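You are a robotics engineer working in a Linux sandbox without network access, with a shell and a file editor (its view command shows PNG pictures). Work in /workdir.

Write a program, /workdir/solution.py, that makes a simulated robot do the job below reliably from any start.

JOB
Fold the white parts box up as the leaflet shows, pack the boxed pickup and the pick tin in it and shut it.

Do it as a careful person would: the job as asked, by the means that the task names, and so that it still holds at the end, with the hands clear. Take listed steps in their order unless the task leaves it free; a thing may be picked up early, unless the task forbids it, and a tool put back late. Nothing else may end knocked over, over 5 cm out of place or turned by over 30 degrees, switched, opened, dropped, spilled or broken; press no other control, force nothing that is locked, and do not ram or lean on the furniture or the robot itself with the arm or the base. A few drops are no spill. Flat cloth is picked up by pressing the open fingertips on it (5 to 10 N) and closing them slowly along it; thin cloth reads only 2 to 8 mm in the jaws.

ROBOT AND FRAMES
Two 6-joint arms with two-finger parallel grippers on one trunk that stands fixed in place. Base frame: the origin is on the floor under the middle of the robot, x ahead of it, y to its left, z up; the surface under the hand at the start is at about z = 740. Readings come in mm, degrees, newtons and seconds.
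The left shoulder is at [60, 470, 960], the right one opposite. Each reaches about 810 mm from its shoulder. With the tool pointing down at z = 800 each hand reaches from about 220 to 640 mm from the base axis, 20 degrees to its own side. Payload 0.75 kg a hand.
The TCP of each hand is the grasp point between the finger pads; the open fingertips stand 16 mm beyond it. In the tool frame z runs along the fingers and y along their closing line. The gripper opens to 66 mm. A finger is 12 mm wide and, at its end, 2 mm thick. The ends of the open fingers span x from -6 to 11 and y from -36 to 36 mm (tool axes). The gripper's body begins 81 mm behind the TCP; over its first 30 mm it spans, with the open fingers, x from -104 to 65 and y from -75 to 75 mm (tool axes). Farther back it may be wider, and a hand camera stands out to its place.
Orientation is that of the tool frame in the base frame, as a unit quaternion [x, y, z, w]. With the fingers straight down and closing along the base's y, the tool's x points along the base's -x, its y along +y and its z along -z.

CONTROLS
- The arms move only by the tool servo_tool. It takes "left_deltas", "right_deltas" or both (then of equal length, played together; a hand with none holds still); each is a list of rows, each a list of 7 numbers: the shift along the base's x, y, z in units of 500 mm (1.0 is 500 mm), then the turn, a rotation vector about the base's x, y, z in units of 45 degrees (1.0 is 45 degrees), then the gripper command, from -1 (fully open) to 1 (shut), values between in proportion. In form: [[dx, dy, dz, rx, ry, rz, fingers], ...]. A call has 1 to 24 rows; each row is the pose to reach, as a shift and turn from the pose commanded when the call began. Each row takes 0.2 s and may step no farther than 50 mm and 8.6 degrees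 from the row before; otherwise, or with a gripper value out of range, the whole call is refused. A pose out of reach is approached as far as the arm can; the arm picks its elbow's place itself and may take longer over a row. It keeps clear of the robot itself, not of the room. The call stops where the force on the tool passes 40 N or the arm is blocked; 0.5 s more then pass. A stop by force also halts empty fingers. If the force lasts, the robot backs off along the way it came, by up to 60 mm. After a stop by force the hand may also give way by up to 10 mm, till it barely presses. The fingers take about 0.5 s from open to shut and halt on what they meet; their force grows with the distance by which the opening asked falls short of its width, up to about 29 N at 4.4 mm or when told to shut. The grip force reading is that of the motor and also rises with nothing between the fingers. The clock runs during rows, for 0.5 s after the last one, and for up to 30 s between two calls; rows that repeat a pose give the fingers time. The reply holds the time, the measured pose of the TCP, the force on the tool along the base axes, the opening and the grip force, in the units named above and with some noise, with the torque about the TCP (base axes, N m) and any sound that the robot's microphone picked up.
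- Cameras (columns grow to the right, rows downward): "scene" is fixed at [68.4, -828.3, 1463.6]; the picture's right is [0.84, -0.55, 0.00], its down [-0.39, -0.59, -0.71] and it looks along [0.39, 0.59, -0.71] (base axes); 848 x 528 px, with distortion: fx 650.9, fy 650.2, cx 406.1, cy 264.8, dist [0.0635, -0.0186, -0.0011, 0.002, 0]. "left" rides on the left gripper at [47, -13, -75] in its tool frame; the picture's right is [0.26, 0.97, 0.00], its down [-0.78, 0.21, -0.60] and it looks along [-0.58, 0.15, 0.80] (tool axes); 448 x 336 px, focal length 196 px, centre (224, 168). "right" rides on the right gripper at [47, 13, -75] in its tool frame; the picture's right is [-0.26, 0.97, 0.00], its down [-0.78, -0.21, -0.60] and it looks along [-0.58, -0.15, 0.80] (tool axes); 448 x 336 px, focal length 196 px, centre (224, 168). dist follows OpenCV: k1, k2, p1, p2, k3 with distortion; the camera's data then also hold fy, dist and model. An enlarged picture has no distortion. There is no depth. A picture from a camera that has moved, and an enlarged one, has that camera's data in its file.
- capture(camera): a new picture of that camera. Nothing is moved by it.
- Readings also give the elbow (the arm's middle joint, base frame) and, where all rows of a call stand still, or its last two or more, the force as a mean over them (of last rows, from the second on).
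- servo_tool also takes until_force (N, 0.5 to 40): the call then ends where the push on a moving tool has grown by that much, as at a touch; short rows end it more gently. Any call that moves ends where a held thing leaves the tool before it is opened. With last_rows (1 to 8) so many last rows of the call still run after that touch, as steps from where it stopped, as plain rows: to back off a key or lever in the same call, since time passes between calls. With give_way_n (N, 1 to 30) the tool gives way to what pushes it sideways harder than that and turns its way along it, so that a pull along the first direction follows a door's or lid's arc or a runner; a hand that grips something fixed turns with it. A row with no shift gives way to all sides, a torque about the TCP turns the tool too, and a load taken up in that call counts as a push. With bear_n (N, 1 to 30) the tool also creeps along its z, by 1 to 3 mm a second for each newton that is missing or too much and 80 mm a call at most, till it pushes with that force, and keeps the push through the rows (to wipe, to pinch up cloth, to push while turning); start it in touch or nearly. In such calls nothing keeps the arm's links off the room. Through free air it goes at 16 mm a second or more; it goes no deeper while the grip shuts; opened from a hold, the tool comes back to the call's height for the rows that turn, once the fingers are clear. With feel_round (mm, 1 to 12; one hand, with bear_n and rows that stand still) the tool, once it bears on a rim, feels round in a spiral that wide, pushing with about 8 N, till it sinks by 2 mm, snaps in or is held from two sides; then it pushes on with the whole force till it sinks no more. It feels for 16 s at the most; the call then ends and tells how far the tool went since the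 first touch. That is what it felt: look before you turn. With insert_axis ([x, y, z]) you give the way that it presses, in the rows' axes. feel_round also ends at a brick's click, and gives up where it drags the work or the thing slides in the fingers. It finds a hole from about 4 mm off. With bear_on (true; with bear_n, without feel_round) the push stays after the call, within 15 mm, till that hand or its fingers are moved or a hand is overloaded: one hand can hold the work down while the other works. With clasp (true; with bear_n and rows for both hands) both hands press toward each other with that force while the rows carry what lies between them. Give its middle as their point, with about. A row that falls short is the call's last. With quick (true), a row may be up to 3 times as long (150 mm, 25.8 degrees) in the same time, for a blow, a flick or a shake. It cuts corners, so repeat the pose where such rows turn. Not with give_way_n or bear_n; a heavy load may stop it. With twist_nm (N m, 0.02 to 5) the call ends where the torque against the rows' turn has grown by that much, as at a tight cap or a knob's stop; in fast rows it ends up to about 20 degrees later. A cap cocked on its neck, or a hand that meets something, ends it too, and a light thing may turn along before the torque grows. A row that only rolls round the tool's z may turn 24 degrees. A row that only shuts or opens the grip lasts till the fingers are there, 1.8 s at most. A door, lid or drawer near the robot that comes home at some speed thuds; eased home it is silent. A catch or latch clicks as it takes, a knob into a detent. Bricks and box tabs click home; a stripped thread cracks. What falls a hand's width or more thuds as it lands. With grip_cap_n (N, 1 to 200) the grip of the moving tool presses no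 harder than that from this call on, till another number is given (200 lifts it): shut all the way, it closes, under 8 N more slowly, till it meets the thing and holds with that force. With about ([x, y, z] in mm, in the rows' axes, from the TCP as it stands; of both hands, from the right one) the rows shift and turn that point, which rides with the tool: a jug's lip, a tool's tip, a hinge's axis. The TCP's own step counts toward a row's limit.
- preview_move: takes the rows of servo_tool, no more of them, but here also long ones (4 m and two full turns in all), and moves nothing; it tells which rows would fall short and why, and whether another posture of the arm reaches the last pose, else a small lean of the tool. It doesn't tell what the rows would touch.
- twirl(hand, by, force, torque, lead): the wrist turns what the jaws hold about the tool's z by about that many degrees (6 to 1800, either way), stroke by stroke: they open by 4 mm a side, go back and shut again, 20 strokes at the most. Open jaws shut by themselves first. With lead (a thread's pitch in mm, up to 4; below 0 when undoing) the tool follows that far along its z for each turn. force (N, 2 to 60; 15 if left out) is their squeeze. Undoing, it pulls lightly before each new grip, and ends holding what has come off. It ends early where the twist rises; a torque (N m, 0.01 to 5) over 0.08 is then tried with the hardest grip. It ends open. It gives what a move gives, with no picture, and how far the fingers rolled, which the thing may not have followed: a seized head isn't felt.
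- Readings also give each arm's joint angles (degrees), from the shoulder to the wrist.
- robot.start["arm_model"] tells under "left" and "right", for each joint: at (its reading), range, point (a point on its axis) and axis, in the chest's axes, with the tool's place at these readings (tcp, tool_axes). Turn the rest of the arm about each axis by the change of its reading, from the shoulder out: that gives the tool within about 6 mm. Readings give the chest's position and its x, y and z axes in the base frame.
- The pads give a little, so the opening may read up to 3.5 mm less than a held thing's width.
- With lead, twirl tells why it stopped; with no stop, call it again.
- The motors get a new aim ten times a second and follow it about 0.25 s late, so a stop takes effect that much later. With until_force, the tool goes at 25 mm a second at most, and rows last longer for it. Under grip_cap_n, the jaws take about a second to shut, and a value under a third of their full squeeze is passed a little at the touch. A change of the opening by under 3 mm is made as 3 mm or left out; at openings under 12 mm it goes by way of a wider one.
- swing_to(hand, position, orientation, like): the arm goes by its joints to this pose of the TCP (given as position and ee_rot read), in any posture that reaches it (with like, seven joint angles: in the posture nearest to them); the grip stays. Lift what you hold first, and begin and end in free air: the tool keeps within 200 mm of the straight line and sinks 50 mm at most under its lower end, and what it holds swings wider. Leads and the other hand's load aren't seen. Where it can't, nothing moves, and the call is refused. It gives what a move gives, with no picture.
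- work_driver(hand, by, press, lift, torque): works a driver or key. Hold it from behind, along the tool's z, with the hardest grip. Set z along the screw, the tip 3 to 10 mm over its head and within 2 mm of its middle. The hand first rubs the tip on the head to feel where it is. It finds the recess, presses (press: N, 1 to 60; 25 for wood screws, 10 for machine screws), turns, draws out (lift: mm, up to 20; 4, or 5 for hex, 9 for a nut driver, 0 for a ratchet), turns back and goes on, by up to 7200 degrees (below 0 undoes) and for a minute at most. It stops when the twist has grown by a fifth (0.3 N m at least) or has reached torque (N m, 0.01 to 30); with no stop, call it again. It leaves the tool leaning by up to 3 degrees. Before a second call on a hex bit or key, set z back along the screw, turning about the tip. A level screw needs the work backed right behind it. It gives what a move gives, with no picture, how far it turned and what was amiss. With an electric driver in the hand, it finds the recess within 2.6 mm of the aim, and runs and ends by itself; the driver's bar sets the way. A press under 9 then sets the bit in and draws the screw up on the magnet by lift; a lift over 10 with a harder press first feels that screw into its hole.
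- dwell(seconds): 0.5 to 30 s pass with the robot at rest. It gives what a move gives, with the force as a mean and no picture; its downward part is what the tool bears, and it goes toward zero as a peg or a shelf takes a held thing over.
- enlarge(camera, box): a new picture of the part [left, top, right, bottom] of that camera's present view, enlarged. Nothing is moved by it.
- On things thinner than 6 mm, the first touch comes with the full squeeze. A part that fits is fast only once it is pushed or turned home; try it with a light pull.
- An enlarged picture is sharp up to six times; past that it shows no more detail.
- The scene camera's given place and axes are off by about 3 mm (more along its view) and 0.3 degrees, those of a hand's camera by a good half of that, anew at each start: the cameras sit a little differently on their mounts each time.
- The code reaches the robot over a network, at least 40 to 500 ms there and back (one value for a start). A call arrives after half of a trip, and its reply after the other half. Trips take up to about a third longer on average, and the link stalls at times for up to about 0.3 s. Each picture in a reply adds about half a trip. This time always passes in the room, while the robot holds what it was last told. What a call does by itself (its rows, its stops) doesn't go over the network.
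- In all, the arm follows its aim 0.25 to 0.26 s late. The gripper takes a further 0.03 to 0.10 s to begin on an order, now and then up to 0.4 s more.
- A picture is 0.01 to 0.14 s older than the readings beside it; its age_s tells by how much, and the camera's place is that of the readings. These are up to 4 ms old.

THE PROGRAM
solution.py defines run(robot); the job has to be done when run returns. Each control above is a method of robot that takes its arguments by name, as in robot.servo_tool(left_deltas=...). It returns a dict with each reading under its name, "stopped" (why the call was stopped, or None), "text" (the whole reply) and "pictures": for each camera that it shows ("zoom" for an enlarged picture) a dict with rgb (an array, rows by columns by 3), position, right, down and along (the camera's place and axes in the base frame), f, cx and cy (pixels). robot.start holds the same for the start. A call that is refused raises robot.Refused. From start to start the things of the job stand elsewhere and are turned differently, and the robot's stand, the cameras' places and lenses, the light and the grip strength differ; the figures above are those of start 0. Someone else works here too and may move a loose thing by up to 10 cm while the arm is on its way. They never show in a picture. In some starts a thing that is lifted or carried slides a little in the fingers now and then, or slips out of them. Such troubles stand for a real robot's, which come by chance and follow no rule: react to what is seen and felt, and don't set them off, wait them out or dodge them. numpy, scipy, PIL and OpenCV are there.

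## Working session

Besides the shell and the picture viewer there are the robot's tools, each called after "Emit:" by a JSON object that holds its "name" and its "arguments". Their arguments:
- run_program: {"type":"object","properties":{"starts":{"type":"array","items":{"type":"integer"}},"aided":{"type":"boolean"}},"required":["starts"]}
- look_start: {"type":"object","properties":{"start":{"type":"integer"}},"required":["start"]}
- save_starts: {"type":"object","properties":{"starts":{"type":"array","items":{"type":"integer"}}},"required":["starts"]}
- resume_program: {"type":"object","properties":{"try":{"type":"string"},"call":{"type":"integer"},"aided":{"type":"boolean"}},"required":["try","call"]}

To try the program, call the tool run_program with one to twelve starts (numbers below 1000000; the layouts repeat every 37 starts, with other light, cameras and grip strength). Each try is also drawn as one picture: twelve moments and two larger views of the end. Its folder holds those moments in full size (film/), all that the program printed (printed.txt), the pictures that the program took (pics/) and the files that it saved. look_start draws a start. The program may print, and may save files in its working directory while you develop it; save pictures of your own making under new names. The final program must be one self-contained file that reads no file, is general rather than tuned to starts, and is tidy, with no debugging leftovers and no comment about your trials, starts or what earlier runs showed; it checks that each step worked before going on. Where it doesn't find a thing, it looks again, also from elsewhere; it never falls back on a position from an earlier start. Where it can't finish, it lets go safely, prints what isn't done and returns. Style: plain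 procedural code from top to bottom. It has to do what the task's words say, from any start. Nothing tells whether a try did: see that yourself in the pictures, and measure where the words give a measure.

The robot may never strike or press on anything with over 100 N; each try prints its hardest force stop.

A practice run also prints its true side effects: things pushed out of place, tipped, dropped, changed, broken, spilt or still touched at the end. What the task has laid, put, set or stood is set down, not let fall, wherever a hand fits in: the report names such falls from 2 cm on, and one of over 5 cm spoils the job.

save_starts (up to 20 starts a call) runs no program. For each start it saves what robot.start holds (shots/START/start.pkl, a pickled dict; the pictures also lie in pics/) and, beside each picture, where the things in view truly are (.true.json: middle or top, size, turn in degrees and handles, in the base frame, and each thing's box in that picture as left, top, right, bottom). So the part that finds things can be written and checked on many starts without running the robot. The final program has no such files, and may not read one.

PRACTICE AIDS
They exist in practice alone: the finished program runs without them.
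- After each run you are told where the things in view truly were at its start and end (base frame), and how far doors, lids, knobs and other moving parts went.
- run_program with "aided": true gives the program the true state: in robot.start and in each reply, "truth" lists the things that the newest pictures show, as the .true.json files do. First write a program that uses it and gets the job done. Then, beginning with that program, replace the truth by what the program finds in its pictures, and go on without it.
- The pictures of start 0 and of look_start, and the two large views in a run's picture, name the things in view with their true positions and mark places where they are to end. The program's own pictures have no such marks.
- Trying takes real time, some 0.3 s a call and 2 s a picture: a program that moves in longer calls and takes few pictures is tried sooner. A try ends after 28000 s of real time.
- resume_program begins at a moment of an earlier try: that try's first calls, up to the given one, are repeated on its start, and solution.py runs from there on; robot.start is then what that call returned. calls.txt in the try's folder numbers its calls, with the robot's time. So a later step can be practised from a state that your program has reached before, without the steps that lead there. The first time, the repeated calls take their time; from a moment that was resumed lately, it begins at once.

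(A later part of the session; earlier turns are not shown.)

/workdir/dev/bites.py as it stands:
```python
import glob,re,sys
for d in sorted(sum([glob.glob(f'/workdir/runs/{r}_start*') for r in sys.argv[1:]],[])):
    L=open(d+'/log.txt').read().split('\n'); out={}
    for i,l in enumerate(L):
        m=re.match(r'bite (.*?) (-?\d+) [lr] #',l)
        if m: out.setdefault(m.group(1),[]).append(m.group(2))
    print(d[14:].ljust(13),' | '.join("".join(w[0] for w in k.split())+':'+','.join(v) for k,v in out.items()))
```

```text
truly, at the start (base frame, mm): white parts box middle [423.0, -282.0, 741.0], turned 169.0 degrees; boxed pickup middle [350.0, 32.0, 750.0], turned 159.0 degrees; white parts box inside top [423.0, -284.0, 743.0], turned 169.0 degrees; pick tin middle [304.0, -63.0, 749.0], turned -84.0 degrees; white parts box right front ear middle [334.0, -155.0, 741.0], turned to -0.0 degrees (shut 90.0, open 0.0); white parts box inner wall middle [455.0, -120.0, 741.0], turned to -0.0 degrees (shut 90.0, open 0.0); white parts box wall top middle [449.0, -148.0, 741.0], turned to -0.0 degrees (shut 90.0, open 0.0); white parts box front wall middle [444.0, -177.0, 741.0], turned to -0.0 degrees (shut 90.0, open 0.0); white parts box right side middle [313.0, -260.0, 741.0], turned to -0.0 degrees (shut 90.0, open 0.0); white parts box back wall middle [403.0, -387.0, 741.0], turned to -0.0 degrees (shut 90.0, open 0.0); white parts box right back ear middle [293.0, -365.0, 741.0], turned to 0.0 degrees (shut 90.0, open 0.0); white parts box lid middle [383.0, -487.0, 741.0], turned to 0.0 degrees (shut 90.0, open 0.0); white parts box right lid wing middle [283.0, -471.0, 741.0], turned to 0.0 degrees (shut 90.0, open 0.0); white parts box left back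 ear middle [513.0, -408.0, 741.0], turned to 0.0 degrees (shut 90.0, open 0.0); white parts box left lid wing middle [482.0, -510.0, 741.0], turned to 0.0 degrees (shut 90.0, open 0.0); green power plug middle [383.0, 288.0, 745.0], turned -90.0 degrees
truly, at the end (base frame, mm): white parts box middle [388.0, 4.0, 741.0], turned 180.0 degrees; boxed pickup middle [352.0, -7.0, 753.0], turned 90.0 degrees; white parts box inside top [388.0, 2.0, 743.0], turned 180.0 degrees; red jack plug middle [373.0, 427.0, 747.0], turned -90.0 degrees; green power plug middle [383.0, 352.0, 745.0], turned -90.0 degrees; green power lead middle [290.0, 321.0, 743.0]; green power plug middle [383.0, 288.0, 745.0], turned -90.0 degrees; bush nut middle [241.0, -655.0, 753.0], turned -90.0 degrees; bush nut middle [241.0, -697.0, 753.0], turned -90.0 degrees; peg board middle [224.0, -760.0, 749.0], turned -90.0 degrees; bush nut middle [241.0, -739.0, 753.0], turned -90.0 degrees; wiring chart middle [686.0, 600.0, 873.0], turned -90.0 degrees; white parts box wall top middle [388.0, 82.0, 792.0], turned to 93.2 degrees (shut 90.0, open 0.0); white parts box front wall middle [388.0, 85.0, 767.0], turned to 89.5 degrees (shut 90.0, open 0.0); white parts box inner wall middle [388.0, 78.0, 767.0], turned to 86.0 degrees (shut 90.0, open 0.0); white parts box left front ear middle [445.0, 82.0, 767.0], turned to 89.6 degrees (shut 90.0, open 0.0)
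truly, parts that move: white parts box right front ear turns from 90 (shut) to 0 (open) degrees: -0 at the start, -56.1 to 172 on the way, 89.6 at the end; white parts box inner wall turns from 90 (shut) to 0 (open) degrees: -0 at the start, -0.2 to 105 on the way, 86 at the end; white parts box wall top turns from 90 (shut) to 0 (open) degrees: -0 at the start, -0 to 97 on the way, 93.2 at the end; white parts box front wall turns from 90 (shut) to 0 (open) degrees: -0 at the start, -0.2 to 90.6 on the way, 89.5 at the end; white parts box right side turns from 90 (shut) to 0 (open) degrees: -0 at the start, -0 to 156.8 on the way, 90.3 at the end; white parts box back wall turns from 90 (shut) to 0 (open) degrees: -0 at the start, -0.4 to 0.3 on the way, 0 at the end; white parts box right back ear turns from 90 (shut) to 0 (open) degrees: 0 at the start, -56.4 to 172 on the way, 94.9 at the end; white parts box lid turns from 90 (shut) to 0 (open) degrees: 0 at the start, -0.4 to 0.3 on the way, -0 at the end
pack: the tin is nowhere to be seen
pack: the tin is nowhere to be seen
pack: the tin is out of reach
pack: the tin is nowhere to be seen
Not done: pack, shut

start 158: the program ran to its end; ended at 1833 s after 836 calls; force stops 0; side effects: none; picture: runs/068_start158/film.png
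truly, at the start (base frame, mm): white parts box middle [404.0, -153.0, 741.0], turned -150.0 degrees; boxed pickup middle [451.0, 82.0, 750.0], turned 46.0 degrees; white parts box inside top [405.0, -155.0, 743.0], turned -150.0 degrees; pick tin middle [447.0, 220.0, 749.0], turned 73.0 degrees; white parts box right side middle [307.0, -209.0, 741.0], turned to -0.0 degrees (shut 90.0, open 0.0); white parts box back wall middle [458.0, -246.0, 741.0], turned to -0.0 degrees (shut 90.0, open 0.0); white parts box right back ear middle [360.0, -302.0, 741.0], turned to 0.0 degrees (shut 90.0, open 0.0); white parts box front wall middle [351.0, -60.0, 741.0], turned to -0.0 degrees (shut 90.0, open 0.0); white parts box right front ear middle [253.0, -116.0, 741.0], turned to -0.0 degrees (shut 90.0, open 0.0); white parts box wall top middle [336.0, -35.0, 741.0], turned to -0.0 degrees (shut 90.0, open 0.0); white parts box left side middle [501.0, -97.0, 741.0], turned to 0.0 degrees (shut 90.0, open 0.0); white parts box inner wall middle [322.0, -10.0, 741.0], turned to -0.0 degrees (shut 90.0, open 0.0); white parts box left back ear middle [554.0, -190.0, 741.0], turned to 0.0 degrees (shut 90.0, open 0.0); white parts box left front ear middle [448.0, -4.0, 741.0], turned to -0.0 degrees (shut 90.0, open 0.0); white parts box lid middle [509.0, -334.0, 741.0], turned to 0.0 degrees (shut 90.0, open 0.0); white parts box right lid wing middle [422.0, -388.0, 741.0], turned to 0.0 degrees (shut 90.0, open 0.0)
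truly, at the end (base frame, mm): white parts box middle [394.0, -48.0, 741.0], turned 179.0 degrees; white parts box inside top [394.0, -49.0, 743.0], turned 179.0 degrees; bush nut middle [341.0, -655.0, 753.0], turned -90.0 degrees; red jack plug middle [473.0, 427.0, 747.0], turned -90.0 degrees; peg board middle [324.0, -760.0, 749.0], turned -90.0 degrees; green power lead middle [390.0, 321.0, 743.0]; green power plug middle [483.0, 352.0, 745.0], turned -90.0 degrees; green power plug middle [483.0, 288.0, 745.0], turned -90.0 degrees; machine head middle [327.0, -933.0, 759.0], turned 90.0 degrees; machine head middle [327.0, -988.0, 759.0], turned 90.0 degrees
truly, parts that move: white parts box right side turns from 90 (shut) to 0 (open) degrees: -0 at the start, -0 to 158.3 on the way, 89.7 at the end; white parts box back wall turns from 90 (shut) to 0 (open) degrees: -0 at the start, -0.4 to 90.7 on the way, 88.1 at the end; white parts box right back ear turns from 90 (shut) to 0 (open) degrees: 0 at the start, -61.4 to 172 on the way, 90.2 at the end; white parts box front wall turns from 90 (shut) to 0 (open) degrees: -0 at the start, -0.2 to 90.6 on the way, 89.4 at the end; white parts box right front ear turns from 90 (shut) to 0 (open) degrees: -0 at the start, -61.1 to 172 on the way, 89.6 at the end; white parts box wall top turns from 90 (shut) to 0 (open) degrees: -0 at the start, -0.3 to 94.5 on the way, 90.4 at the end; white parts box left side turns from 90 (shut) to 0 (open) degrees: 0 at the start, 0 to 152.4 on the way, 89.6 at the end; white parts box inner wall turns from 90 (shut) to 0 (open) degrees: -0 at the start, -0.1 to 103.5 on the way, 88.8 at the end
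raise_wings_and_flap: the far wing does not stay up
The box is folded, packed and shut.

start 161: the program ran to its end; ended at 1633 s after 788 calls; force stops 0; side effects: none; picture: runs/068_start161/film.png
truly, at the start (base frame, mm): white parts box middle [442.0, -96.0, 741.0], turned -178.0 degrees; boxed pickup middle [490.0, 226.0, 750.0], turned 31.0 degrees; white parts box inside top [442.0, -97.0, 743.0], turned -178.0 degrees; pick tin middle [384.0, 149.0, 749.0], turned 83.0 degrees; green power lead middle [390.0, 371.0, 743.0]; green power plug middle [483.0, 338.0, 745.0], turned -90.0 degrees; white parts box inner wall middle [437.0, 69.0, 741.0], turned to -0.0 degrees (shut 90.0, open 0.0); green power plug middle [483.0, 402.0, 745.0], turned -90.0 degrees; white parts box wall top middle [438.0, 40.0, 741.0], turned to -0.0 degrees (shut 90.0, open 0.0); white parts box right front ear middle [327.0, 8.0, 741.0], turned to -0.0 degrees (shut 90.0, open 0.0); white parts box right side middle [330.0, -100.0, 741.0], turned to 0.0 degrees (shut 90.0, open 0.0); white parts box front wall middle [439.0, 12.0, 741.0], turned to -0.0 degrees (shut 90.0, open 0.0); red jack plug middle [473.0, 477.0, 747.0], turned -90.0 degrees; white parts box right back ear middle [334.0, -206.0, 741.0], turned to 0.0 degrees (shut 90.0, open 0.0); white parts box left front ear middle [551.0, 16.0, 741.0], turned to -0.0 degrees (shut 90.0, open 0.0); white parts box back wall middle [446.0, -203.0, 741.0], turned to -0.0 degrees (shut 90.0, open 0.0)
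truly, at the end (base frame, mm): white parts box middle [397.0, -41.0, 741.0], turned -180.0 degrees; white parts box inside top [397.0, -43.0, 743.0], turned -180.0 degrees; bush nut middle [341.0, -605.0, 753.0], turned -90.0 degrees; green power lead middle [390.0, 371.0, 743.0]; red jack plug middle [473.0, 477.0, 747.0], turned -90.0 degrees; bush nut middle [341.0, -647.0, 753.0], turned -90.0 degrees; green power plug middle [483.0, 402.0, 745.0], turned -90.0 degrees; bush nut middle [341.0, -689.0, 753.0], turned -90.0 degrees; green power plug middle [483.0, 338.0, 745.0], turned -90.0 degrees; peg board middle [324.0, -710.0, 749.0], turned -90.0 degrees; white parts box right back ear middle [340.0, -120.0, 767.0], turned to 89.5 degrees (shut 90.0, open 0.0); white parts box back wall middle [398.0, -124.0, 767.0], turned to 87.8 degrees (shut 90.0, open 0.0)
truly, parts that move: white parts box inner wall turns from 90 (shut) to 0 (open) degrees: -0 at the start, -0.1 to 117.7 on the way, 89.2 at the end; white parts box wall top turns from 90 (shut) to 0 (open) degrees: -0 at the start, -0 to 96.8 on the way, 90 at the end; white parts box right front ear turns from 90 (shut) to 0 (open) degrees: -0 at the start, -50.4 to 172 on the way, 89.6 at the end; white parts box right side turns from 90 (shut) to 0 (open) degrees: 0 at the start, 0 to 155.3 on the way, 89.7 at the end; white parts box front wall turns from 90 (shut) to 0 (open) degrees: -0 at the start, -0.2 to 90.6 on the way, 89.4 at the end; white parts box right back ear turns from 90 (shut) to 0 (open) degrees: 0 at the start, -50.7 to 172 on the way, 89.5 at the end; white parts box left front ear turns from 90 (shut) to 0 (open) degrees: -0 at the start, -44 to 172 on the way, 89.6 at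 the end; white parts box back wall turns from 90 (shut) to 0 (open) degrees: -0 at the start, -0.5 to 90.6 on the way, 87.8 at the end
raise_wings_and_flap: the far wing does not stay up
The box is folded, packed and shut.

start 165: the program ran to its end; ended at 2022 s after 978 calls; force stops 0; side effects: none; picture: runs/068_start165/film.png
truly, at the start (base frame, mm): white parts box middle [412.0, -92.0, 741.0], turned 153.0 degrees; boxed pickup middle [351.0, 157.0, 750.0], turned -21.0 degrees; white parts box inside top [412.0, -93.0, 743.0], turned 153.0 degrees; pick tin middle [486.0, 217.0, 749.0], turned 53.0 degrees; white parts box right side middle [313.0, -40.0, 741.0], turned to -0.0 degrees (shut 90.0, open 0.0); white parts box right back ear middle [264.0, -135.0, 741.0], turned to 0.0 degrees (shut 90.0, open 0.0); white parts box back wall middle [363.0, -187.0, 741.0], turned to -0.0 degrees (shut 90.0, open 0.0); white parts box right front ear middle [362.0, 55.0, 741.0], turned to -0.0 degrees (shut 90.0, open 0.0); white parts box right lid wing middle [224.0, -234.0, 741.0], turned to 0.0 degrees (shut 90.0, open 0.0); white parts box front wall middle [462.0, 3.0, 741.0], turned to -0.0 degrees (shut 90.0, open 0.0); white parts box lid middle [316.0, -278.0, 741.0], turned to 0.0 degrees (shut 90.0, open 0.0); white parts box left side middle [512.0, -143.0, 741.0], turned to 0.0 degrees (shut 90.0, open 0.0); white parts box left back ear middle [463.0, -238.0, 741.0], turned to 0.0 degrees (shut 90.0, open 0.0); white parts box wall top middle [475.0, 29.0, 741.0], turned to -0.0 degrees (shut 90.0, open 0.0); white parts box inner wall middle [488.0, 54.0, 741.0], turned to -0.0 degrees (shut 90.0, open 0.0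); white parts box left lid wing middle [405.0, -327.0, 741.0], turned to 0.0 degrees (shut 90.0, open 0.0)
truly, at the end (base frame, mm): white parts box middle [394.0, -39.0, 741.0], turned -179.0 degrees; white parts box inside top [394.0, -41.0, 743.0], turned -179.0 degrees; bush nut middle [341.0, -605.0, 753.0], turned -90.0 degrees; bush nut middle [341.0, -647.0, 753.0], turned -90.0 degrees; bush nut middle [341.0, -689.0, 753.0], turned -90.0 degrees; green power lead middle [390.0, 371.0, 743.0]; red jack plug middle [473.0, 477.0, 747.0], turned -90.0 degrees; peg board middle [324.0, -710.0, 749.0], turned -90.0 degrees; green power plug middle [483.0, 402.0, 745.0], turned -90.0 degrees; green power plug middle [483.0, 338.0, 745.0], turned -90.0 degrees
truly, parts that move: white parts box right side turns from 90 (shut) to 0 (open) degrees: -0 at the start, -0 to 161.2 on the way, 89.8 at the end; white parts box right back ear turns from 90 (shut) to 0 (open) degrees: 0 at the start, -71.7 to 172 on the way, 89.5 at the end; white parts box back wall turns from 90 (shut) to 0 (open) degrees: -0 at the start, -0.4 to 90.6 on the way, 87.7 at the end; white parts box right front ear turns from 90 (shut) to 0 (open) degrees: -0 at the start, -71.5 to 172 on the way, 89.6 at the end; white parts box right lid wing turns from 90 (shut) to 0 (open) degrees: 0 at the start, 0 to 169.9 on the way, 91.8 at the end; white parts box front wall turns from 90 (shut) to 0 (open) degrees: -0 at the start, -0.2 to 90.2 on the way, 89.5 at the end; white parts box lid turns from 90 (shut) to 0 (open) degrees: 0 at the start, -0.3 to 94.8 on the way, 94.8 at the end; white parts box left side turns from 90 (shut) to 0 (open) degrees: 0 at the start, 0 to 157.5 on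 the way, 89.7 at the end
The box is folded, packed and shut.

start 167: the program ran to its end; ended at 1592 s after 801 calls; force stops 1, the hardest at 40 N; side effects: none; picture: runs/068_start167/film.png
truly, at the start (base frame, mm): white parts box middle [463.0, -67.0, 741.0], turned 174.0 degrees; boxed pickup middle [417.0, 208.0, 750.0], turned -131.0 degrees; white parts box inside top [463.0, -69.0, 743.0], turned 174.0 degrees; pick tin middle [347.0, 106.0, 749.0], turned -173.0 degrees; white parts box inner wall middle [480.0, 96.0, 741.0], turned to -0.0 degrees (shut 90.0, open 0.0); white parts box right front ear middle [363.0, 51.0, 741.0], turned to -0.0 degrees (shut 90.0, open 0.0); white parts box wall top middle [477.0, 68.0, 741.0], turned to -0.0 degrees (shut 90.0, open 0.0); white parts box front wall middle [474.0, 39.0, 741.0], turned to 0.0 degrees (shut 90.0, open 0.0); green power plug middle [483.0, 388.0, 745.0], turned -90.0 degrees; white parts box right back ear middle [341.0, -163.0, 741.0], turned to 0.0 degrees (shut 90.0, open 0.0); green power lead middle [390.0, 421.0, 743.0]; white parts box right side middle [352.0, -56.0, 741.0], turned to 0.0 degrees (shut 90.0, open 0.0); white parts box left front ear middle [586.0, 29.0, 741.0], turned to -0.0 degrees (shut 90.0, open 0.0); white parts box right lid wing middle [341.0, -269.0, 741.0], turned to 0.0 degrees (shut 90.0, open 0.0); green power plug middle [483.0, 452.0, 745.0], turned -90.0 degrees; white parts box back wall middle [453.0, -174.0, 741.0], turned to 0.0 degrees (shut 90.0, open 0.0)
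truly, at the end (base frame, mm): white parts box middle [395.0, -48.0, 741.0], turned 180.0 degrees; white parts box inside top [395.0, -50.0, 743.0], turned 180.0 degrees; bush nut middle [341.0, -555.0, 753.0], turned -90.0 degrees; green power lead middle [390.0, 421.0, 743.0]; bush nut middle [341.0, -597.0, 753.0], turned -90.0 degrees; bush nut middle [341.0, -639.0, 753.0], turned -90.0 degrees; red jack plug middle [473.0, 527.0, 747.0], turned -90.0 degrees; green power plug middle [483.0, 452.0, 745.0], turned -90.0 degrees; peg board middle [324.0, -660.0, 749.0], turned -90.0 degrees; green power plug middle [483.0, 388.0, 745.0], turned -90.0 degrees; white parts box back wall middle [395.0, -131.0, 767.0], turned to 87.7 degrees (shut 90.0, open 0.0); machine head middle [326.0, -833.0, 759.0], turned 90.0 degrees
truly, parts that move: white parts box inner wall turns from 90 (shut) to 0 (open) degrees: -0 at the start, -0.1 to 108.2 on the way, 87.6 at the end; white parts box right front ear turns from 90 (shut) to 0 (open) degrees: -0 at the start, -55 to 172 on the way, 89.6 at the end; white parts box wall top turns from 90 (shut) to 0 (open) degrees: -0 at the start, -0 to 97.1 on the way, 91.6 at the end; white parts box front wall turns from 90 (shut) to 0 (open) degrees: 0 at the start, -0.2 to 90.6 on the way, 89.4 at the end; white parts box right back ear turns from 90 (shut) to 0 (open) degrees: 0 at the start, -55.3 to 172 on the way, 89.5 at the end; white parts box right side turns from 90 (shut) to 0 (open) degrees: 0 at the start, 0 to 156.5 on the way, 90.1 at the end; white parts box left front ear turns from 90 (shut) to 0 (open) degrees: -0 at the start, -55 to 172 on the way, 89.6 at the end; white parts box right lid wing turns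 from 90 (shut) to 0 (open) degrees: 0 at the start, 0 to 172 on the way, 90 at the end
The box is folded, packed and shut.

start 152: the program ran to its end; ended at 1931 s after 803 calls; force stops 0; side effects: none; picture: runs/068_start152/film.png
truly, at the start (base frame, mm): white parts box middle [328.0, -105.0, 741.0], turned 172.0 degrees; boxed pickup middle [554.0, 213.0, 750.0], turned -171.0 degrees; white parts box inside top [328.0, -107.0, 743.0], turned 172.0 degrees; pick tin middle [377.0, 276.0, 749.0], turned -58.0 degrees; white parts box back wall middle [312.0, -212.0, 741.0], turned to -0.0 degrees (shut 90.0, open 0.0); white parts box left side middle [439.0, -121.0, 741.0], turned to 0.0 degrees (shut 90.0, open 0.0); white parts box right side middle [217.0, -89.0, 741.0], turned to -0.0 degrees (shut 90.0, open 0.0); white parts box front wall middle [343.0, 1.0, 741.0], turned to -0.0 degrees (shut 90.0, open 0.0); white parts box left back ear middle [423.0, -227.0, 741.0], turned to 0.0 degrees (shut 90.0, open 0.0); white parts box right back ear middle [202.0, -195.0, 741.0], turned to 0.0 degrees (shut 90.0, open 0.0); white parts box wall top middle [347.0, 29.0, 741.0], turned to -0.0 degrees (shut 90.0, open 0.0); white parts box left front ear middle [454.0, -15.0, 741.0], turned to -0.0 degrees (shut 90.0, open 0.0); white parts box right front ear middle [232.0, 17.0, 741.0], turned to -0.0 degrees (shut 90.0, open 0.0); white parts box inner wall middle [351.0, 58.0, 741.0], turned to -0.0 degrees (shut 90.0, open 0.0); white parts box lid middle [298.0, -313.0, 741.0], turned to 0.0 degrees (shut 90.0, open 0.0); white parts box left lid wing middle [398.0, -330.0, 741.0], turned to 0.0 degrees (shut 90.0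, open 0.0)
truly, at the end (base frame, mm): white parts box middle [397.0, -36.0, 741.0], turned -180.0 degrees; white parts box inside top [397.0, -38.0, 743.0], turned -180.0 degrees; bush nut middle [291.0, -555.0, 753.0], turned -90.0 degrees; green power lead middle [340.0, 421.0, 743.0]; bush nut middle [291.0, -597.0, 753.0], turned -90.0 degrees; red jack plug middle [423.0, 527.0, 747.0], turned -90.0 degrees; green power plug middle [433.0, 452.0, 745.0], turned -90.0 degrees; green power plug middle [433.0, 388.0, 745.0], turned -90.0 degrees; bush nut middle [291.0, -639.0, 753.0], turned -90.0 degrees; peg board middle [274.0, -660.0, 749.0], turned -90.0 degrees; white parts box back wall middle [397.0, -119.0, 767.0], turned to 87.7 degrees (shut 90.0, open 0.0)
truly, parts that move: white parts box back wall turns from 90 (shut) to 0 (open) degrees: -0 at the start, -0.3 to 90.6 on the way, 87.7 at the end; white parts box left side turns from 90 (shut) to 0 (open) degrees: 0 at the start, 0 to 152.2 on the way, 89.7 at the end; white parts box right side turns from 90 (shut) to 0 (open) degrees: -0 at the start, -0 to 156.5 on the way, 90.8 at the end; white parts box front wall turns from 90 (shut) to 0 (open) degrees: -0 at the start, -0.2 to 90.6 on the way, 89.4 at the end; white parts box left back ear turns from 90 (shut) to 0 (open) degrees: 0 at the start, -40.3 to 172 on the way, 89.5 at the end; white parts box right back ear turns from 90 (shut) to 0 (open) degrees: 0 at the start, -55.9 to 172 on the way, 89.5 at the end; white parts box wall top turns from 90 (shut) to 0 (open) degrees: -0 at the start, -0 to 96 on the way, 91.3 at the end; white parts box left front ear turns from 90 (shut) to 0 (open) degrees: -0 at the start, -40 to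 172 on the way, 89.6 at the end
The box is folded, packed and shut.

start 150: the program ran to its end; ended at 2021 s after 862 calls; force stops 4, the hardest at 40 N; side effects: none; picture: runs/068_start150/film.png
truly, at the start (base frame, mm): white parts box middle [472.0, -159.0, 741.0], turned 171.0 degrees; boxed pickup middle [593.0, 163.0, 750.0], turned 171.0 degrees; white parts box inside top [472.0, -160.0, 743.0], turned 171.0 degrees; pick tin middle [315.0, 100.0, 749.0], turned -12.0 degrees; white parts box right side middle [361.0, -141.0, 741.0], turned to -0.0 degrees (shut 90.0, open 0.0); red jack plug middle [423.0, 477.0, 747.0], turned -90.0 degrees; white parts box right front ear middle [379.0, -35.0, 741.0], turned to -0.0 degrees (shut 90.0, open 0.0); white parts box right back ear middle [344.0, -246.0, 741.0], turned to 0.0 degrees (shut 90.0, open 0.0); white parts box front wall middle [489.0, -53.0, 741.0], turned to -0.0 degrees (shut 90.0, open 0.0); white parts box back wall middle [455.0, -265.0, 741.0], turned to -0.0 degrees (shut 90.0, open 0.0); white parts box right lid wing middle [338.0, -352.0, 741.0], turned to 0.0 degrees (shut 90.0, open 0.0); white parts box wall top middle [494.0, -24.0, 741.0], turned to -0.0 degrees (shut 90.0, open 0.0); green power plug middle [433.0, 402.0, 745.0], turned -90.0 degrees; white parts box inner wall middle [498.0, 4.0, 741.0], turned to -0.0 degrees (shut 90.0, open 0.0); green power lead middle [340.0, 371.0, 743.0]; wiring chart middle [736.0, 650.0, 873.0], turned -90.0 degrees
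truly, at the end (base frame, mm): white parts box middle [386.0, -39.0, 741.0], turned 178.0 degrees; white parts box inside top [386.0, -41.0, 743.0], turned 178.0 degrees; red jack plug middle [423.0, 477.0, 747.0], turned -90.0 degrees; green power lead middle [340.0, 371.0, 743.0]; bush nut middle [291.0, -605.0, 753.0], turned -90.0 degrees; green power plug middle [433.0, 402.0, 745.0], turned -90.0 degrees; bush nut middle [291.0, -647.0, 753.0], turned -90.0 degrees; green power plug middle [433.0, 338.0, 745.0], turned -90.0 degrees; bush nut middle [291.0, -689.0, 753.0], turned -90.0 degrees; peg board middle [274.0, -710.0, 749.0], turned -90.0 degrees; white parts box right back ear middle [326.0, -116.0, 767.0], turned to 89.5 degrees (shut 90.0, open 0.0); white parts box back wall middle [384.0, -122.0, 767.0], turned to 87.7 degrees (shut 90.0, open 0.0)
truly, parts that move: white parts box right side turns from 90 (shut) to 0 (open) degrees: -0 at the start, -0 to 154.7 on the way, 89.7 at the end; white parts box right front ear turns from 90 (shut) to 0 (open) degrees: -0 at the start, -48.2 to 172 on the way, 89.6 at the end; white parts box right back ear turns from 90 (shut) to 0 (open) degrees: 0 at the start, -48.6 to 172 on the way, 89.5 at the end; white parts box front wall turns from 90 (shut) to 0 (open) degrees: -0 at the start, -0.2 to 90.6 on the way, 89.5 at the end; white parts box back wall turns from 90 (shut) to 0 (open) degrees: -0 at the start, -0.3 to 90.6 on the way, 87.7 at the end; white parts box right lid wing turns from 90 (shut) to 0 (open) degrees: 0 at the start, 0 to 172 on the way, 90.7 at the end; white parts box wall top turns from 90 (shut) to 0 (open) degrees: -0 at the start, -0.1 to 94.6 on the way, 94.4 at the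 end; white parts box inner wall turns from 90 (shut) to 0 (open) degrees: -0 at the start, -0.2 to 112.1 on the way, 84.8 at the end
The box is folded, packed and shut.

start 155: the program ran to its end; ended at 1708 s after 753 calls; force stops 0; side effects: none; picture: runs/068_start155/film.png
truly, at the start (base frame, mm): white parts box middle [448.0, 31.0, 741.0], turned -168.0 degrees; boxed pickup middle [570.0, 201.0, 750.0], turned 137.0 degrees; white parts box inside top [449.0, 29.0, 743.0], turned -168.0 degrees; pick tin middle [297.0, 316.0, 749.0], turned 88.0 degrees; white parts box right back ear middle [360.0, -96.0, 741.0], turned to 0.0 degrees (shut 90.0, open 0.0); green power plug middle [433.0, 438.0, 745.0], turned -90.0 degrees; white parts box right side middle [338.0, 9.0, 741.0], turned to -0.0 degrees (shut 90.0, open 0.0); white parts box inner wall middle [415.0, 192.0, 741.0], turned to -0.0 degrees (shut 90.0, open 0.0); green power lead middle [340.0, 471.0, 743.0]; green power plug middle [433.0, 502.0, 745.0], turned -90.0 degrees; white parts box wall top middle [421.0, 164.0, 741.0], turned to -0.0 degrees (shut 90.0, open 0.0); white parts box right lid wing middle [391.0, -198.0, 741.0], turned to 0.0 degrees (shut 90.0, open 0.0); white parts box right front ear middle [317.0, 114.0, 741.0], turned to -0.0 degrees (shut 90.0, open 0.0); white parts box back wall middle [470.0, -74.0, 741.0], turned to -0.0 degrees (shut 90.0, open 0.0); white parts box front wall middle [427.0, 136.0, 741.0], turned to -0.0 degrees (shut 90.0, open 0.0); white parts box left front ear middle [537.0, 159.0, 741.0], turned to -0.0 degrees (shut 90.0, open 0.0)
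truly, at the end (base frame, mm): white parts box middle [396.0, -42.0, 741.0], turned -180.0 degrees; white parts box inside top [396.0, -44.0, 743.0], turned -180.0 degrees; bush nut middle [291.0, -505.0, 753.0], turned -90.0 degrees; green power lead middle [340.0, 471.0, 743.0]; bush nut middle [291.0, -547.0, 753.0], turned -90.0 degrees; bush nut middle [291.0, -589.0, 753.0], turned -90.0 degrees; green power plug middle [433.0, 438.0, 745.0], turned -90.0 degrees; green power plug middle [433.0, 502.0, 745.0], turned -90.0 degrees; peg board middle [274.0, -610.0, 749.0], turned -90.0 degrees; red jack plug middle [423.0, 577.0, 747.0], turned -90.0 degrees; machine head middle [277.0, -783.0, 759.0], turned 90.0 degrees; white parts box back wall middle [397.0, -125.0, 767.0], turned to 87.7 degrees (shut 90.0, open 0.0)
truly, parts that move: white parts box right back ear turns from 90 (shut) to 0 (open) degrees: 0 at the start, -50.3 to 172 on the way, 89.5 at the end; white parts box right side turns from 90 (shut) to 0 (open) degrees: -0 at the start, -0 to 155 on the way, 89.9 at the end; white parts box inner wall turns from 90 (shut) to 0 (open) degrees: -0 at the start, -0.2 to 109.1 on the way, 84.9 at the end; white parts box wall top turns from 90 (shut) to 0 (open) degrees: -0 at the start, -0 to 97.5 on the way, 94.2 at the end; white parts box right lid wing turns from 90 (shut) to 0 (open) degrees: 0 at the start, 0 to 172 on the way, 92.6 at the end; white parts box right front ear turns from 90 (shut) to 0 (open) degrees: -0 at the start, -49.9 to 172 on the way, 89.6 at the end; white parts box back wall turns from 90 (shut) to 0 (open) degrees: -0 at the start, -0.3 to 90.6 on the way, 87.7 at the end; white parts box front wall turns from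 90 (shut) to 0 (open) degrees: -0 at the start, -0.2 to 90.6 on the way, 89.5 at the end
The box is folded, packed and shut.

start 164: the program ran to its end; ended at 1815 s after 890 calls; force stops 2, the hardest at 40 N; side effects: none; picture: runs/068_start164/film.png
truly, at the start (base frame, mm): white parts box middle [352.0, -209.0, 741.0], turned 167.0 degrees; boxed pickup middle [461.0, 70.0, 750.0], turned -19.0 degrees; white parts box inside top [352.0, -210.0, 743.0], turned 167.0 degrees; pick tin middle [493.0, 163.0, 749.0], turned -167.0 degrees; white parts box inner wall middle [388.0, -48.0, 741.0], turned to -0.0 degrees (shut 90.0, open 0.0); white parts box wall top middle [382.0, -76.0, 741.0], turned to -0.0 degrees (shut 90.0, open 0.0); white parts box right front ear middle [266.0, -79.0, 741.0], turned to -0.0 degrees (shut 90.0, open 0.0); green power plug middle [383.0, 238.0, 745.0], turned -90.0 degrees; white parts box front wall middle [376.0, -104.0, 741.0], turned to -0.0 degrees (shut 90.0, open 0.0); white parts box left side middle [462.0, -233.0, 741.0], turned to 0.0 degrees (shut 90.0, open 0.0); white parts box right side middle [243.0, -184.0, 741.0], turned to -0.0 degrees (shut 90.0, open 0.0); green power lead middle [290.0, 271.0, 743.0]; white parts box back wall middle [329.0, -313.0, 741.0], turned to -0.0 degrees (shut 90.0, open 0.0); white parts box left front ear middle [485.0, -128.0, 741.0], turned to -0.0 degrees (shut 90.0, open 0.0); green power plug middle [383.0, 302.0, 745.0], turned -90.0 degrees; white parts box left back ear middle [438.0, -337.0, 741.0], turned to 0.0 degrees (shut 90.0, open 0.0)
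truly, at the end (base frame, mm): white parts box middle [391.0, -44.0, 741.0], turned -180.0 degrees; white parts box inside top [391.0, -45.0, 743.0], turned -180.0 degrees; red jack plug middle [373.0, 377.0, 747.0], turned -90.0 degrees; green power plug middle [383.0, 302.0, 745.0], turned -90.0 degrees; green power lead middle [290.0, 271.0, 743.0]; bush nut middle [241.0, -705.0, 753.0], turned -90.0 degrees; green power plug middle [383.0, 238.0, 745.0], turned -90.0 degrees; bush nut middle [241.0, -747.0, 753.0], turned -90.0 degrees; bush nut middle [241.0, -789.0, 753.0], turned -90.0 degrees; wiring chart middle [686.0, 550.0, 873.0], turned -90.0 degrees; peg board middle [224.0, -810.0, 749.0], turned -90.0 degrees; white parts box back wall middle [392.0, -126.0, 767.0], turned to 87.7 degrees (shut 90.0, open 0.0); leaflet middle [643.0, -217.0, 873.0], turned -105.0 degrees
truly, parts that move: white parts box inner wall turns from 90 (shut) to 0 (open) degrees: -0 at the start, -0.1 to 108.3 on the way, 87.6 at the end; white parts box wall top turns from 90 (shut) to 0 (open) degrees: -0 at the start, -0.2 to 97.1 on the way, 91.6 at the end; white parts box right front ear turns from 90 (shut) to 0 (open) degrees: -0 at the start, -52.1 to 172 on the way, 89.6 at the end; white parts box front wall turns from 90 (shut) to 0 (open) degrees: -0 at the start, -0.2 to 90.5 on the way, 89.4 at the end; white parts box left side turns from 90 (shut) to 0 (open) degrees: 0 at the start, 0 to 156 on the way, 89.7 at the end; white parts box right side turns from 90 (shut) to 0 (open) degrees: -0 at the start, -0 to 155.6 on the way, 89.7 at the end; white parts box back wall turns from 90 (shut) to 0 (open) degrees: -0 at the start, -0.3 to 90.6 on the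 way, 87.7 at the end; white parts box left front ear turns from 90 (shut) to 0 (open) degrees: -0 at the start, -52.2 to 172 on the way, 89.6 at the end
The box is folded, packed and shut.
```

```bash
cd /workdir; python3 dev/bites.py 068; grep -E "STEP|see |carry|took|^set|FAILED|STOP|comes" runs/068_start156/log.txt | cut -c1-210 | awk '/STEP raise_wings/{f=1} /STEP pack/{g=1} !f||g' | head -70
```

```text
068_start148  fs:0,16,24,33 | ns:-0,18,31,48 | t:-4,7 | fw:-3,0,23,42,81 | nw:-0,11,31,58,84 | f:1,22,39
068_start149  fs:-0,7,18,26,58 | ns:0,17,29,52 | t:-2,10 | fw:-3,-1,-2,-2,-2,1,1,18,39,81 | nw:4,23,41,82 | f:1,21
068_start150  fs:-0,15,29,52 | ns:0,21,32,30,45 | t:-1,8 | fw:-3,-2,2,19,42,82 | nw:-0,4,13,33,79 | f:1,23
068_start152  fs:-1,9,20,29,38 | ns:1,20,33,43 | t:0,13 | fw:-1,-1,-0,2,18,41,81 | nw:3,24,55,88 | f:-1,19,38
068_start153  fs:0,9,19,24,31 | ns:-1,17,29,51 | t:-3,11 | fw:-4,-3,-2,16,33,77,90 | nw:-1,23,54,84 | f:0,19,38
068_start155  fs:-0,7,18,28,42 | ns:0,18,32 | t:-2,11 | fw:-3,-1,1,18,40,81 | nw:-1,23,59,85 | f:0,21,41
068_start156  fs:0,11,21,30 | ns:0,17,29,58 | t:-2,10 | fw:-0,-0,1,4,20,42,80 | nw:3,22,50,84 | f:1,21
068_start158  fs:0,17,29,45 | ns:0,20,33 | t:-3,11 | fw:-2,-2,-1,0,1,22,42,81,90 | nw:2,2,24,49,83 | f:2,21,39
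068_start161  fs:-0,18,30,48 | ns:-1,22,35 | t:-3,7 | fw:-3,-2,-2,-2,0,17,40,80,89 | nw:-1,21,39,82 | f:0,14,38
068_start164  fs:-0,13,24,34 | ns:0,1,18,30,47 | t:-1,9 | fw:-3,9,21,48,83 | nw:1,4,23,54,85 | f:-1,21,38
068_start165  fs:0,5,16,23,29,62 | ns:-0,16,25,32 | t:-3,7,11 | fw:-4,-2,-2,21,30,60,85 | nw:5,21,38,82 | f:5,20,37
068_start167  fs:0,2,17,29,40 | ns:-1,21,34,43 | t:-2,7 | fw:-4,-0,1,3,20,40,80,89 | nw:-0,23,50,80 | f:0,22,40
STEP get_ready 0
  see pickup s [(array([354.6,  50.3, -20.2]), 0.9), (array([354.9,  51.4, -20.9]), 0.9)] || [350.  32. 750. 159.   0.]
  see tin s [(array([307.9, -46.2,  -1.7]), 0.5)] || [304. -63. 749. -84.   0.]
  see pickup s [(array([358.8,  43.7, -22.1]), 0.9), (array([358. ,  42.9, 159.2]), 1.0)] || [350.  32. 750. 159.   0.]
  see tin s [(array([311.2, -53.2,  -1.9]), 0.5)] || [304. -63. 749. -84.   0.]
STEP raise_sides 0
  see pickup s [(array([358.2,  43.2, -20.4]), 0.9), (array([358.6,  43.4, -23.4]), 0.9)] || [350.  32. 750. 159.   0.]
  see tin s [(array([311.1, -53.4,  -1.3]), 0.5)] || [304. -63. 749. -84.   0.]
  carry tin (np.float64(7.278772200167921), 0, array([311.1, -53.4,  40. , 740. ]), array([426., 238.,   0., 740.]))
  see tin l [(array([307.3, -62.3,  -0.7]), 0.3)] || [304. -63. 749. -84.   0.]
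  see tin l [(array([272.8,   6.7,  -5.2]), 0.4), (array([272.8,   6.7,  -5.2]), 0.4)] || [271.   3. 749. -80.   0.]
  see tin s [] || [271.   3. 749. -80.   0.]
  see tin l [(array([878.2, -86.3,   3.7]), 1.9)] || [271.   3. 749. -80.   0.]
  carry pickup (np.float64(23.590700149536133), 0, array([358.2,  43.2, -20.4, 740. ]), array([462., 238.,  90., 740.]))
  see pickup l [(array([351.9,  32.9, 158.8]), 0.3)] || [350.  32. 750. 159.   0.]
  see pickup l [(array([352.7,  33.3, -21.1]), 0.2)] || [350.  32. 750. 159.   0.]
took pickup l #65 tip=[-134.3  292.2   11.5] miss=[ 0.2  1.8 -1. ] F=[ 1 -2  6] w=44.3/17.3 | box=423,-282,-11 t0
set l #70 tip=[-64.3 512.   12.2] miss=[ 2.7 -0.5  0.7] F=[0 1 4] w=44.3/17.5 | 
  see pickup l [(array([464.9, 234.7,  90.1]), 0.2)] || [464. 233. 750. -90.   0.]
   STOP stopped in row 2 (right hand): the force on the tool passed its limit at 40 N (the readings are from after the stop); the commanded pose is now the measured one
STEP turn_ears_in 0
STEP close_front 0
   STOP stopped in row 3 (left hand): the held thing left the tool; the commanded pose is now the measured one
   STOP stopped in row 1 (left hand): the held thing left the tool; the commanded pose is now the measured one
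   STOP stopped in row 5 (left hand): the held thing left the tool; the commanded pose is now the measured one
   STOP stopped in row 1 (left hand): the held thing left the tool; the commanded pose is now the measured one
STEP pack 0
  see pickup s [(array([471.2, 248.4,  88.7]), 0.7)] || [464. 233. 750. -90.   0.]
  carry pickup (26.0, 0, array([471.2, 248.4, 268.7, 740. ]), array([358.2,  -2.5,  89.8, 743. ]))
  see pickup l [(array([464.3, 238.6, -90. ]), 0.3)] || [464. 233. 750. -90.   0.]
  see pickup l [(array([464.9, 238.7,  89.8]), 0.2)] || [464. 233. 750. -90.   0.]
took pickup l #794 tip=[ 68.8 233.7  11.6] miss=[-0.8  0.1 -0.9] F=[-2  1  2] w=44.3/17.1 | 
set l #800 tip=[-35.9  -8.   14.1] miss=[ 0.1 -0.  -0.4] F=[ 0  0 10] w=44.3/17.2 | 
  see pickup l [(array([357.4,  -5.1,  90.3]), 0.4)] || [353.  -9. 753.  90.   0.]
  see tin s [] || [204.  45. 749. -78.   0.]
  see tin l [] || [204.  45. 749. -78.   0.]
  see tin l [] || [204.  45. 749. -78.   0.]
  see tin l [] || [204.  45. 749. -78.   0.]
FAILED the tin is nowhere to be seen 
STEP pack 1
  see pickup s [(array([365.3,  22.4,  99.4]), 2.0), (array([364.4,  22.4, 100.1]), 2.0)] || [353.  -9. 753.  90.   0.]
  carry pickup (np.float64(17.0), 0, array([365.3,  22.4, 279.4, 743. ]), array([357.3,  -0.2,  90.1, 743. ]))
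  see pickup l [(array([356.6,  -3. ,  90. ]), 0.4)] || [353.  -7. 753.  90.   0.]
  see pickup s [(array([364.6,  21.5,  97.5]), 1.9), (array([364.1,  25.3, 100.1]), 2.1)] || [353.  -7. 753.  90.   0.]
  see tin s [] || [204.  45. 749. -78.   0.]
  see tin l [] || [204.  45. 749. -78.   0.]
  see tin l [] || [204.  45. 749. -78.   0.]
  see tin l [] || [204.  45. 749. -78.   0.]
FAILED the tin is nowhere to be seen 
STEP pack 2
  see pickup s [(array([364.6,  21.5,  97.5]), 1.9), (array([364.1,  25.2, 100.1]), 2.1)] || [353.  -7. 753.  90.   0.]
  see tin s [] || [204.  45. 749. -78.   0.]
  see tin l [(array([863.8,  68.7,   1.9]), 1.7)] || [204.  45. 749. -78.   0.]
FAILED the tin is out of reach 
STEP pack 3
  see pickup s [(array([363.8,  16.1,  96.6]), 1.9), (array([363.7,  26.3, 100. ]), 2.2)] || [352.  -7. 753.  90.   0.]
  see tin s [] || [204.  45. 749. -78.   0.]
  see tin l [] || [204.  45. 749. -78.   0.]
  see tin l [] || [204.  45. 749. -78.   0.]
  see tin l [] || [204.  45. 749. -78.   0.]
FAILED the tin is nowhere to be seen 
```

View /workdir/runs/068_start156/film.png

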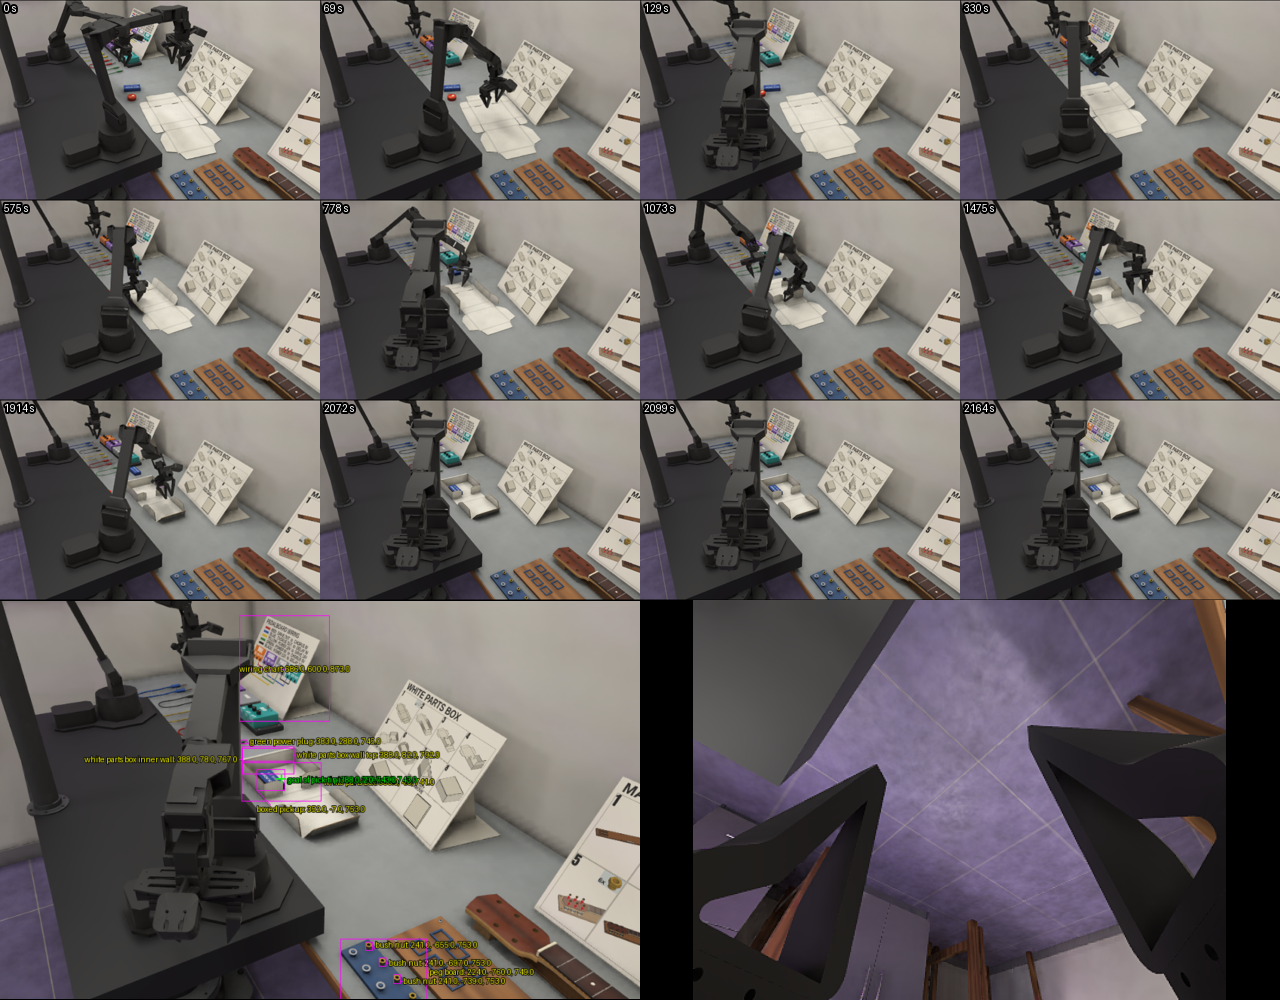

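```bash
cd /workdir; grep -A3 "^bite far wing" runs/068_start149/log.txt | grep -v "^--" | cut -c1-170 | head -30; echo; grep -A6 "^bite far wing" runs/065_start129/log.txt | cut -c1-170 | head -7;  grep -A6 "^bite far wing" runs/062_start75/log.txt | cut -c1-170 | head -7; ls runs/068_start156/i0*.pkl | head -12; cat dev/item_view.py
```

```text
bite far wing -3 r #562 tip=[  75.4 -222.2    3.1] miss=[ 0.9 -0.2  0.1] F=[-6 -2 23] w=57.1/0.0 | 
  gripped 50.4 expected 51.9
done inset 8 r #564 tip=[  80.7 -226.3    5.4] miss=[-11.5  -4.3 -13.6] F=[1 1 1] w=0.0/22.2 | box=375,-36,-1 t0
  look109 s356/376 r101/108 s402/422 r146/154 Wf=-1~1(0) box=[365.5 -36.5  -2.1] off=[-7.5 -2.5 -0.1]
bite far wing -1 r #573 tip=[  74.5 -220.6    3.4] miss=[-0.   1.4  0.4] F=[-5 -4 22] w=56.0/0.0 | box=373,-34,-2 t0
  gripped 49.3 expected 52.0
done inset 8 r #575 tip=[  82.1 -224.     4.8] miss=[-10.2  -2.  -14.2] F=[1 0 2] w=0.0/26.0 | box=376,-36,-2 t0
  look111 s356/376 r100/107 s402/422 r145/152 Wf=-2~1(0) box=[366.9 -36.6  -2.1] off=[-7.1 -2.6 -0.1]
bite far wing -2 r #584 tip=[  74.4 -221.7    3. ] miss=[-0.1  0.3 -0. ] F=[-4 -2 23] w=55.7/0.0 | box=374,-34,-2 t0
  gripped 50.4 expected 51.9
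done inset 8 r #586 tip=[  80.8 -227.     4.4] miss=[-11.5  -5.  -14.6] F=[2 0 2] w=0.0/22.7 | box=377,-37,-2 t0
  look113 s355/376 r99/104 s401/422 r144/150 Wf=-2~1(0) box=[366.5 -37.9  -2.4] off=[-7.5 -1.9 -0.4]
bite far wing -2 r #595 tip=[  75.8 -222.1    3.4] miss=[ 1.3 -0.1  0.4] F=[-6 -2 22] w=55.7/0.1 | box=374,-36,-2 t0
  gripped 49.3 expected 51.9
done inset 8 r #597 tip=[  81.5 -226.2    5. ] miss=[-10.8  -4.2 -14. ] F=[1 1 2] w=0.0/0.0 | box=377,-38,-2 t0
  look115 s357/376 r99/103 s403/422 r145/149 Wf=-2~1(0) box=[367.5 -39.3  -2.5] off=[-7.5 -2.3 -0.5]
bite far wing -2 r #606 tip=[  74.  -220.4    3.6] miss=[-0.5  1.6  0.6] F=[-7 -4 24] w=55.2/0.0 | box=375,-37,-2 t0
  gripped 46.5 expected 51.9
done inset 8 r #608 tip=[  81.3 -223.9    6.4] miss=[-10.8  -1.9 -12.4] F=[1 0 1] w=0.6/0.1 | Wf=3 box=377,-38,-3 t0
  look117 s362/376 r101/105 s409/422 r143/148 Wf=1~1(3) box=[367.8 -38.8  -3.5] off=[-7.2 -2.8 -0.5]
bite far wing 1 r #617 tip=[  76.6 -222.3    3.2] miss=[ 2.1 -0.3  0.2] F=[-5 -3 23] w=55.7/0.1 | box=375,-36,-3 t0
  gripped 48.7 expected 52.0
done inset 8 r #619 tip=[  81.8 -225.9    5. ] miss=[-10.5  -3.9 -14. ] F=[0 1 3] w=0.0/0.0 | box=377,-38,-3 t0
  look119 s356/376 r100/105 s403/423 r146/151 Wf=1~1(3) box=[367.4 -38.8  -3.8] off=[-7.6 -2.8 -0.8]
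bite far wing 1 r #628 tip=[  76.  -220.9    3.4] miss=[1.5 1.1 0.4] F=[-8 -4 25] w=55.2/0.0 | box=375,-36,-3 t0
  gripped 48.7 expected 52.0
done inset 8 r #630 tip=[  81.  -222.2    4.8] miss=[ 3.5 -0.2 -0.8] F=[ 5  0 14] w=39.8/8.2 | Wf=47 box=381,-34,-6 t0
  look121 s357/377 r102/108 s403/423 r143/149 Wf=18~2(20) box=[372.8 -36.   -6.1] off=[-7.2 -3.  -0.1]
bite far wing 18 r #669 tip=[  63.1 -222.4    3.1] miss=[-0.7 -0.4  0.1] F=[-3 -2 21] w=66.1/0.8 | 
  gripped 60.2 expected 61.0

bite far wing -2 r #463 tip=[  74.6 -221.9    4.1] miss=[0.1 0.1 1.1] F=[-3 -3 22] w=55.6/0.0 | F=90 T=92 I=87
  gripped 51.5 expected 51.9
   roll r #465 tip=[  75.8 -221.6    4.4] miss=[1.  0.4 1.3] F=[ 5  1 16] w=50.4/9.3 | Wf=18
   roll r #466 tip=[  78.3 -221.8    4.9] miss=[1.8 0.2 1.2] F=[ 5  0 11] w=46.3/5.9 | Wf=26 box=389,-55,-1 t0
   roll r #467 tip=[  79.6 -222.4    5.1] miss=[ 1.1 -0.4  0. ] F=[ 6  2 12] w=40.6/8.2 | Wf=30
   roll r #468 tip=[  78.5 -222.3    5.6] miss=[ 1.  -0.3 -0.1] F=[ 3  1 16] w=39.8/8.2 | Wf=44 box=391,-53,-3 t0
done inset 8 r #468 tip=[  78.5 -222.3    5.6] miss=[ 1.  -0.3 -0.1] F=[ 3  1 16] w=39.8/8.2 | 
bite far wing -1 r #616 tip=[  74.6 -221.4    3.2] miss=[0.1 0.6 0.2] F=[-4 -3 23] w=56.5/0.1 | 
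  gripped 51.0 expected 52.0
   roll r #618 tip=[  77.3 -220.9    3.7] miss=[2.2 1.1 0.5] F=[ 6  2 14] w=50.0/8.3 | Wf=18 box=374,-34,-1 t0
   roll r #619 tip=[  79.5 -221.9    4.4] miss=[2.1 0.1 0.4] F=[ 5  2 10] w=44.5/5.4 | Wf=25
   roll r #620 tip=[  81.  -222.7    4.6] miss=[ 2.4 -0.7 -0.6] F=[ 7  3 12] w=40.5/8.1 | Wf=30 box=375,-33,-3 t0
   roll r #621 tip=[  79.7 -222.4    5.3] miss=[ 2.2 -0.4 -0.4] F=[ 5  2 15] w=39.8/8.2 | Wf=44
done inset 8 r #621 tip=[  79.7 -222.4    5.3] miss=[ 2.2 -0.4 -0.4] F=[ 5  2 15] w=39.8/8.2 | 
runs/068_start156/i003.pkl
runs/068_start156/i004.pkl
runs/068_start156/i018.pkl
runs/068_start156/i019.pkl
runs/068_start156/i021.pkl
runs/068_start156/i022.pkl
runs/068_start156/i023.pkl
runs/068_start156/i024.pkl
runs/068_start156/i025.pkl
runs/068_start156/i026.pkl
runs/068_start156/i028.pkl
runs/068_start156/i029.pkl
# usage: item_view.py RUN n1,n2,...  : replays item looks, draws mask + truth
import sys,os,glob,time
exec(open('/workdir/solution.py').read())
def log(*a): print(*a)
d=glob.glob(f'/workdir/runs/{sys.argv[1]}*')[0]; DEV['offline']=True
files=sorted(glob.glob(d+'/i*.pkl')); ims=[]
for k in sys.argv[2].split(','):
    pic,m,item,mount,T=pickle.load(open(files[int(k)],'rb')); MEAN[:]=m; NOW['mount']=mount; DEV['truth']=T
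    behind_robot=lambda p: np.zeros(p['grey'].shape,np.uint8)
    pic=prepare(pic,pic['camera']); see_item(pic,item); mask=coloured(pic,ITEMS[item][0],float(os.environ.get("L",.04)))
    im=np.array(pic['rgb']); t=item_truth(item); c=project(pic,t[None,:3])[0]
    cv2.drawContours(im,cv2.findContours(mask,cv2.RETR_EXTERNAL,cv2.CHAIN_APPROX_NONE)[0],-1,(255,255,0),1)
    if pic['camera']=='scene':
        x,y=np.clip(c.astype(int)-[84,63],0,[848-168,528-126]); im=cv2.resize(im[y:y+126,x:x+168],(448,336),interpolation=cv2.INTER_NEAREST)
    ims.append(im)
while len(ims)%3: ims.append(ims[0]*0)
Image.fromarray(np.vstack([np.hstack(ims[i:i+3]) for i in range(0,len(ims),3)])).save(sys.argv[3] if len(sys.argv)>3 else '/tmp/m0.png')
```

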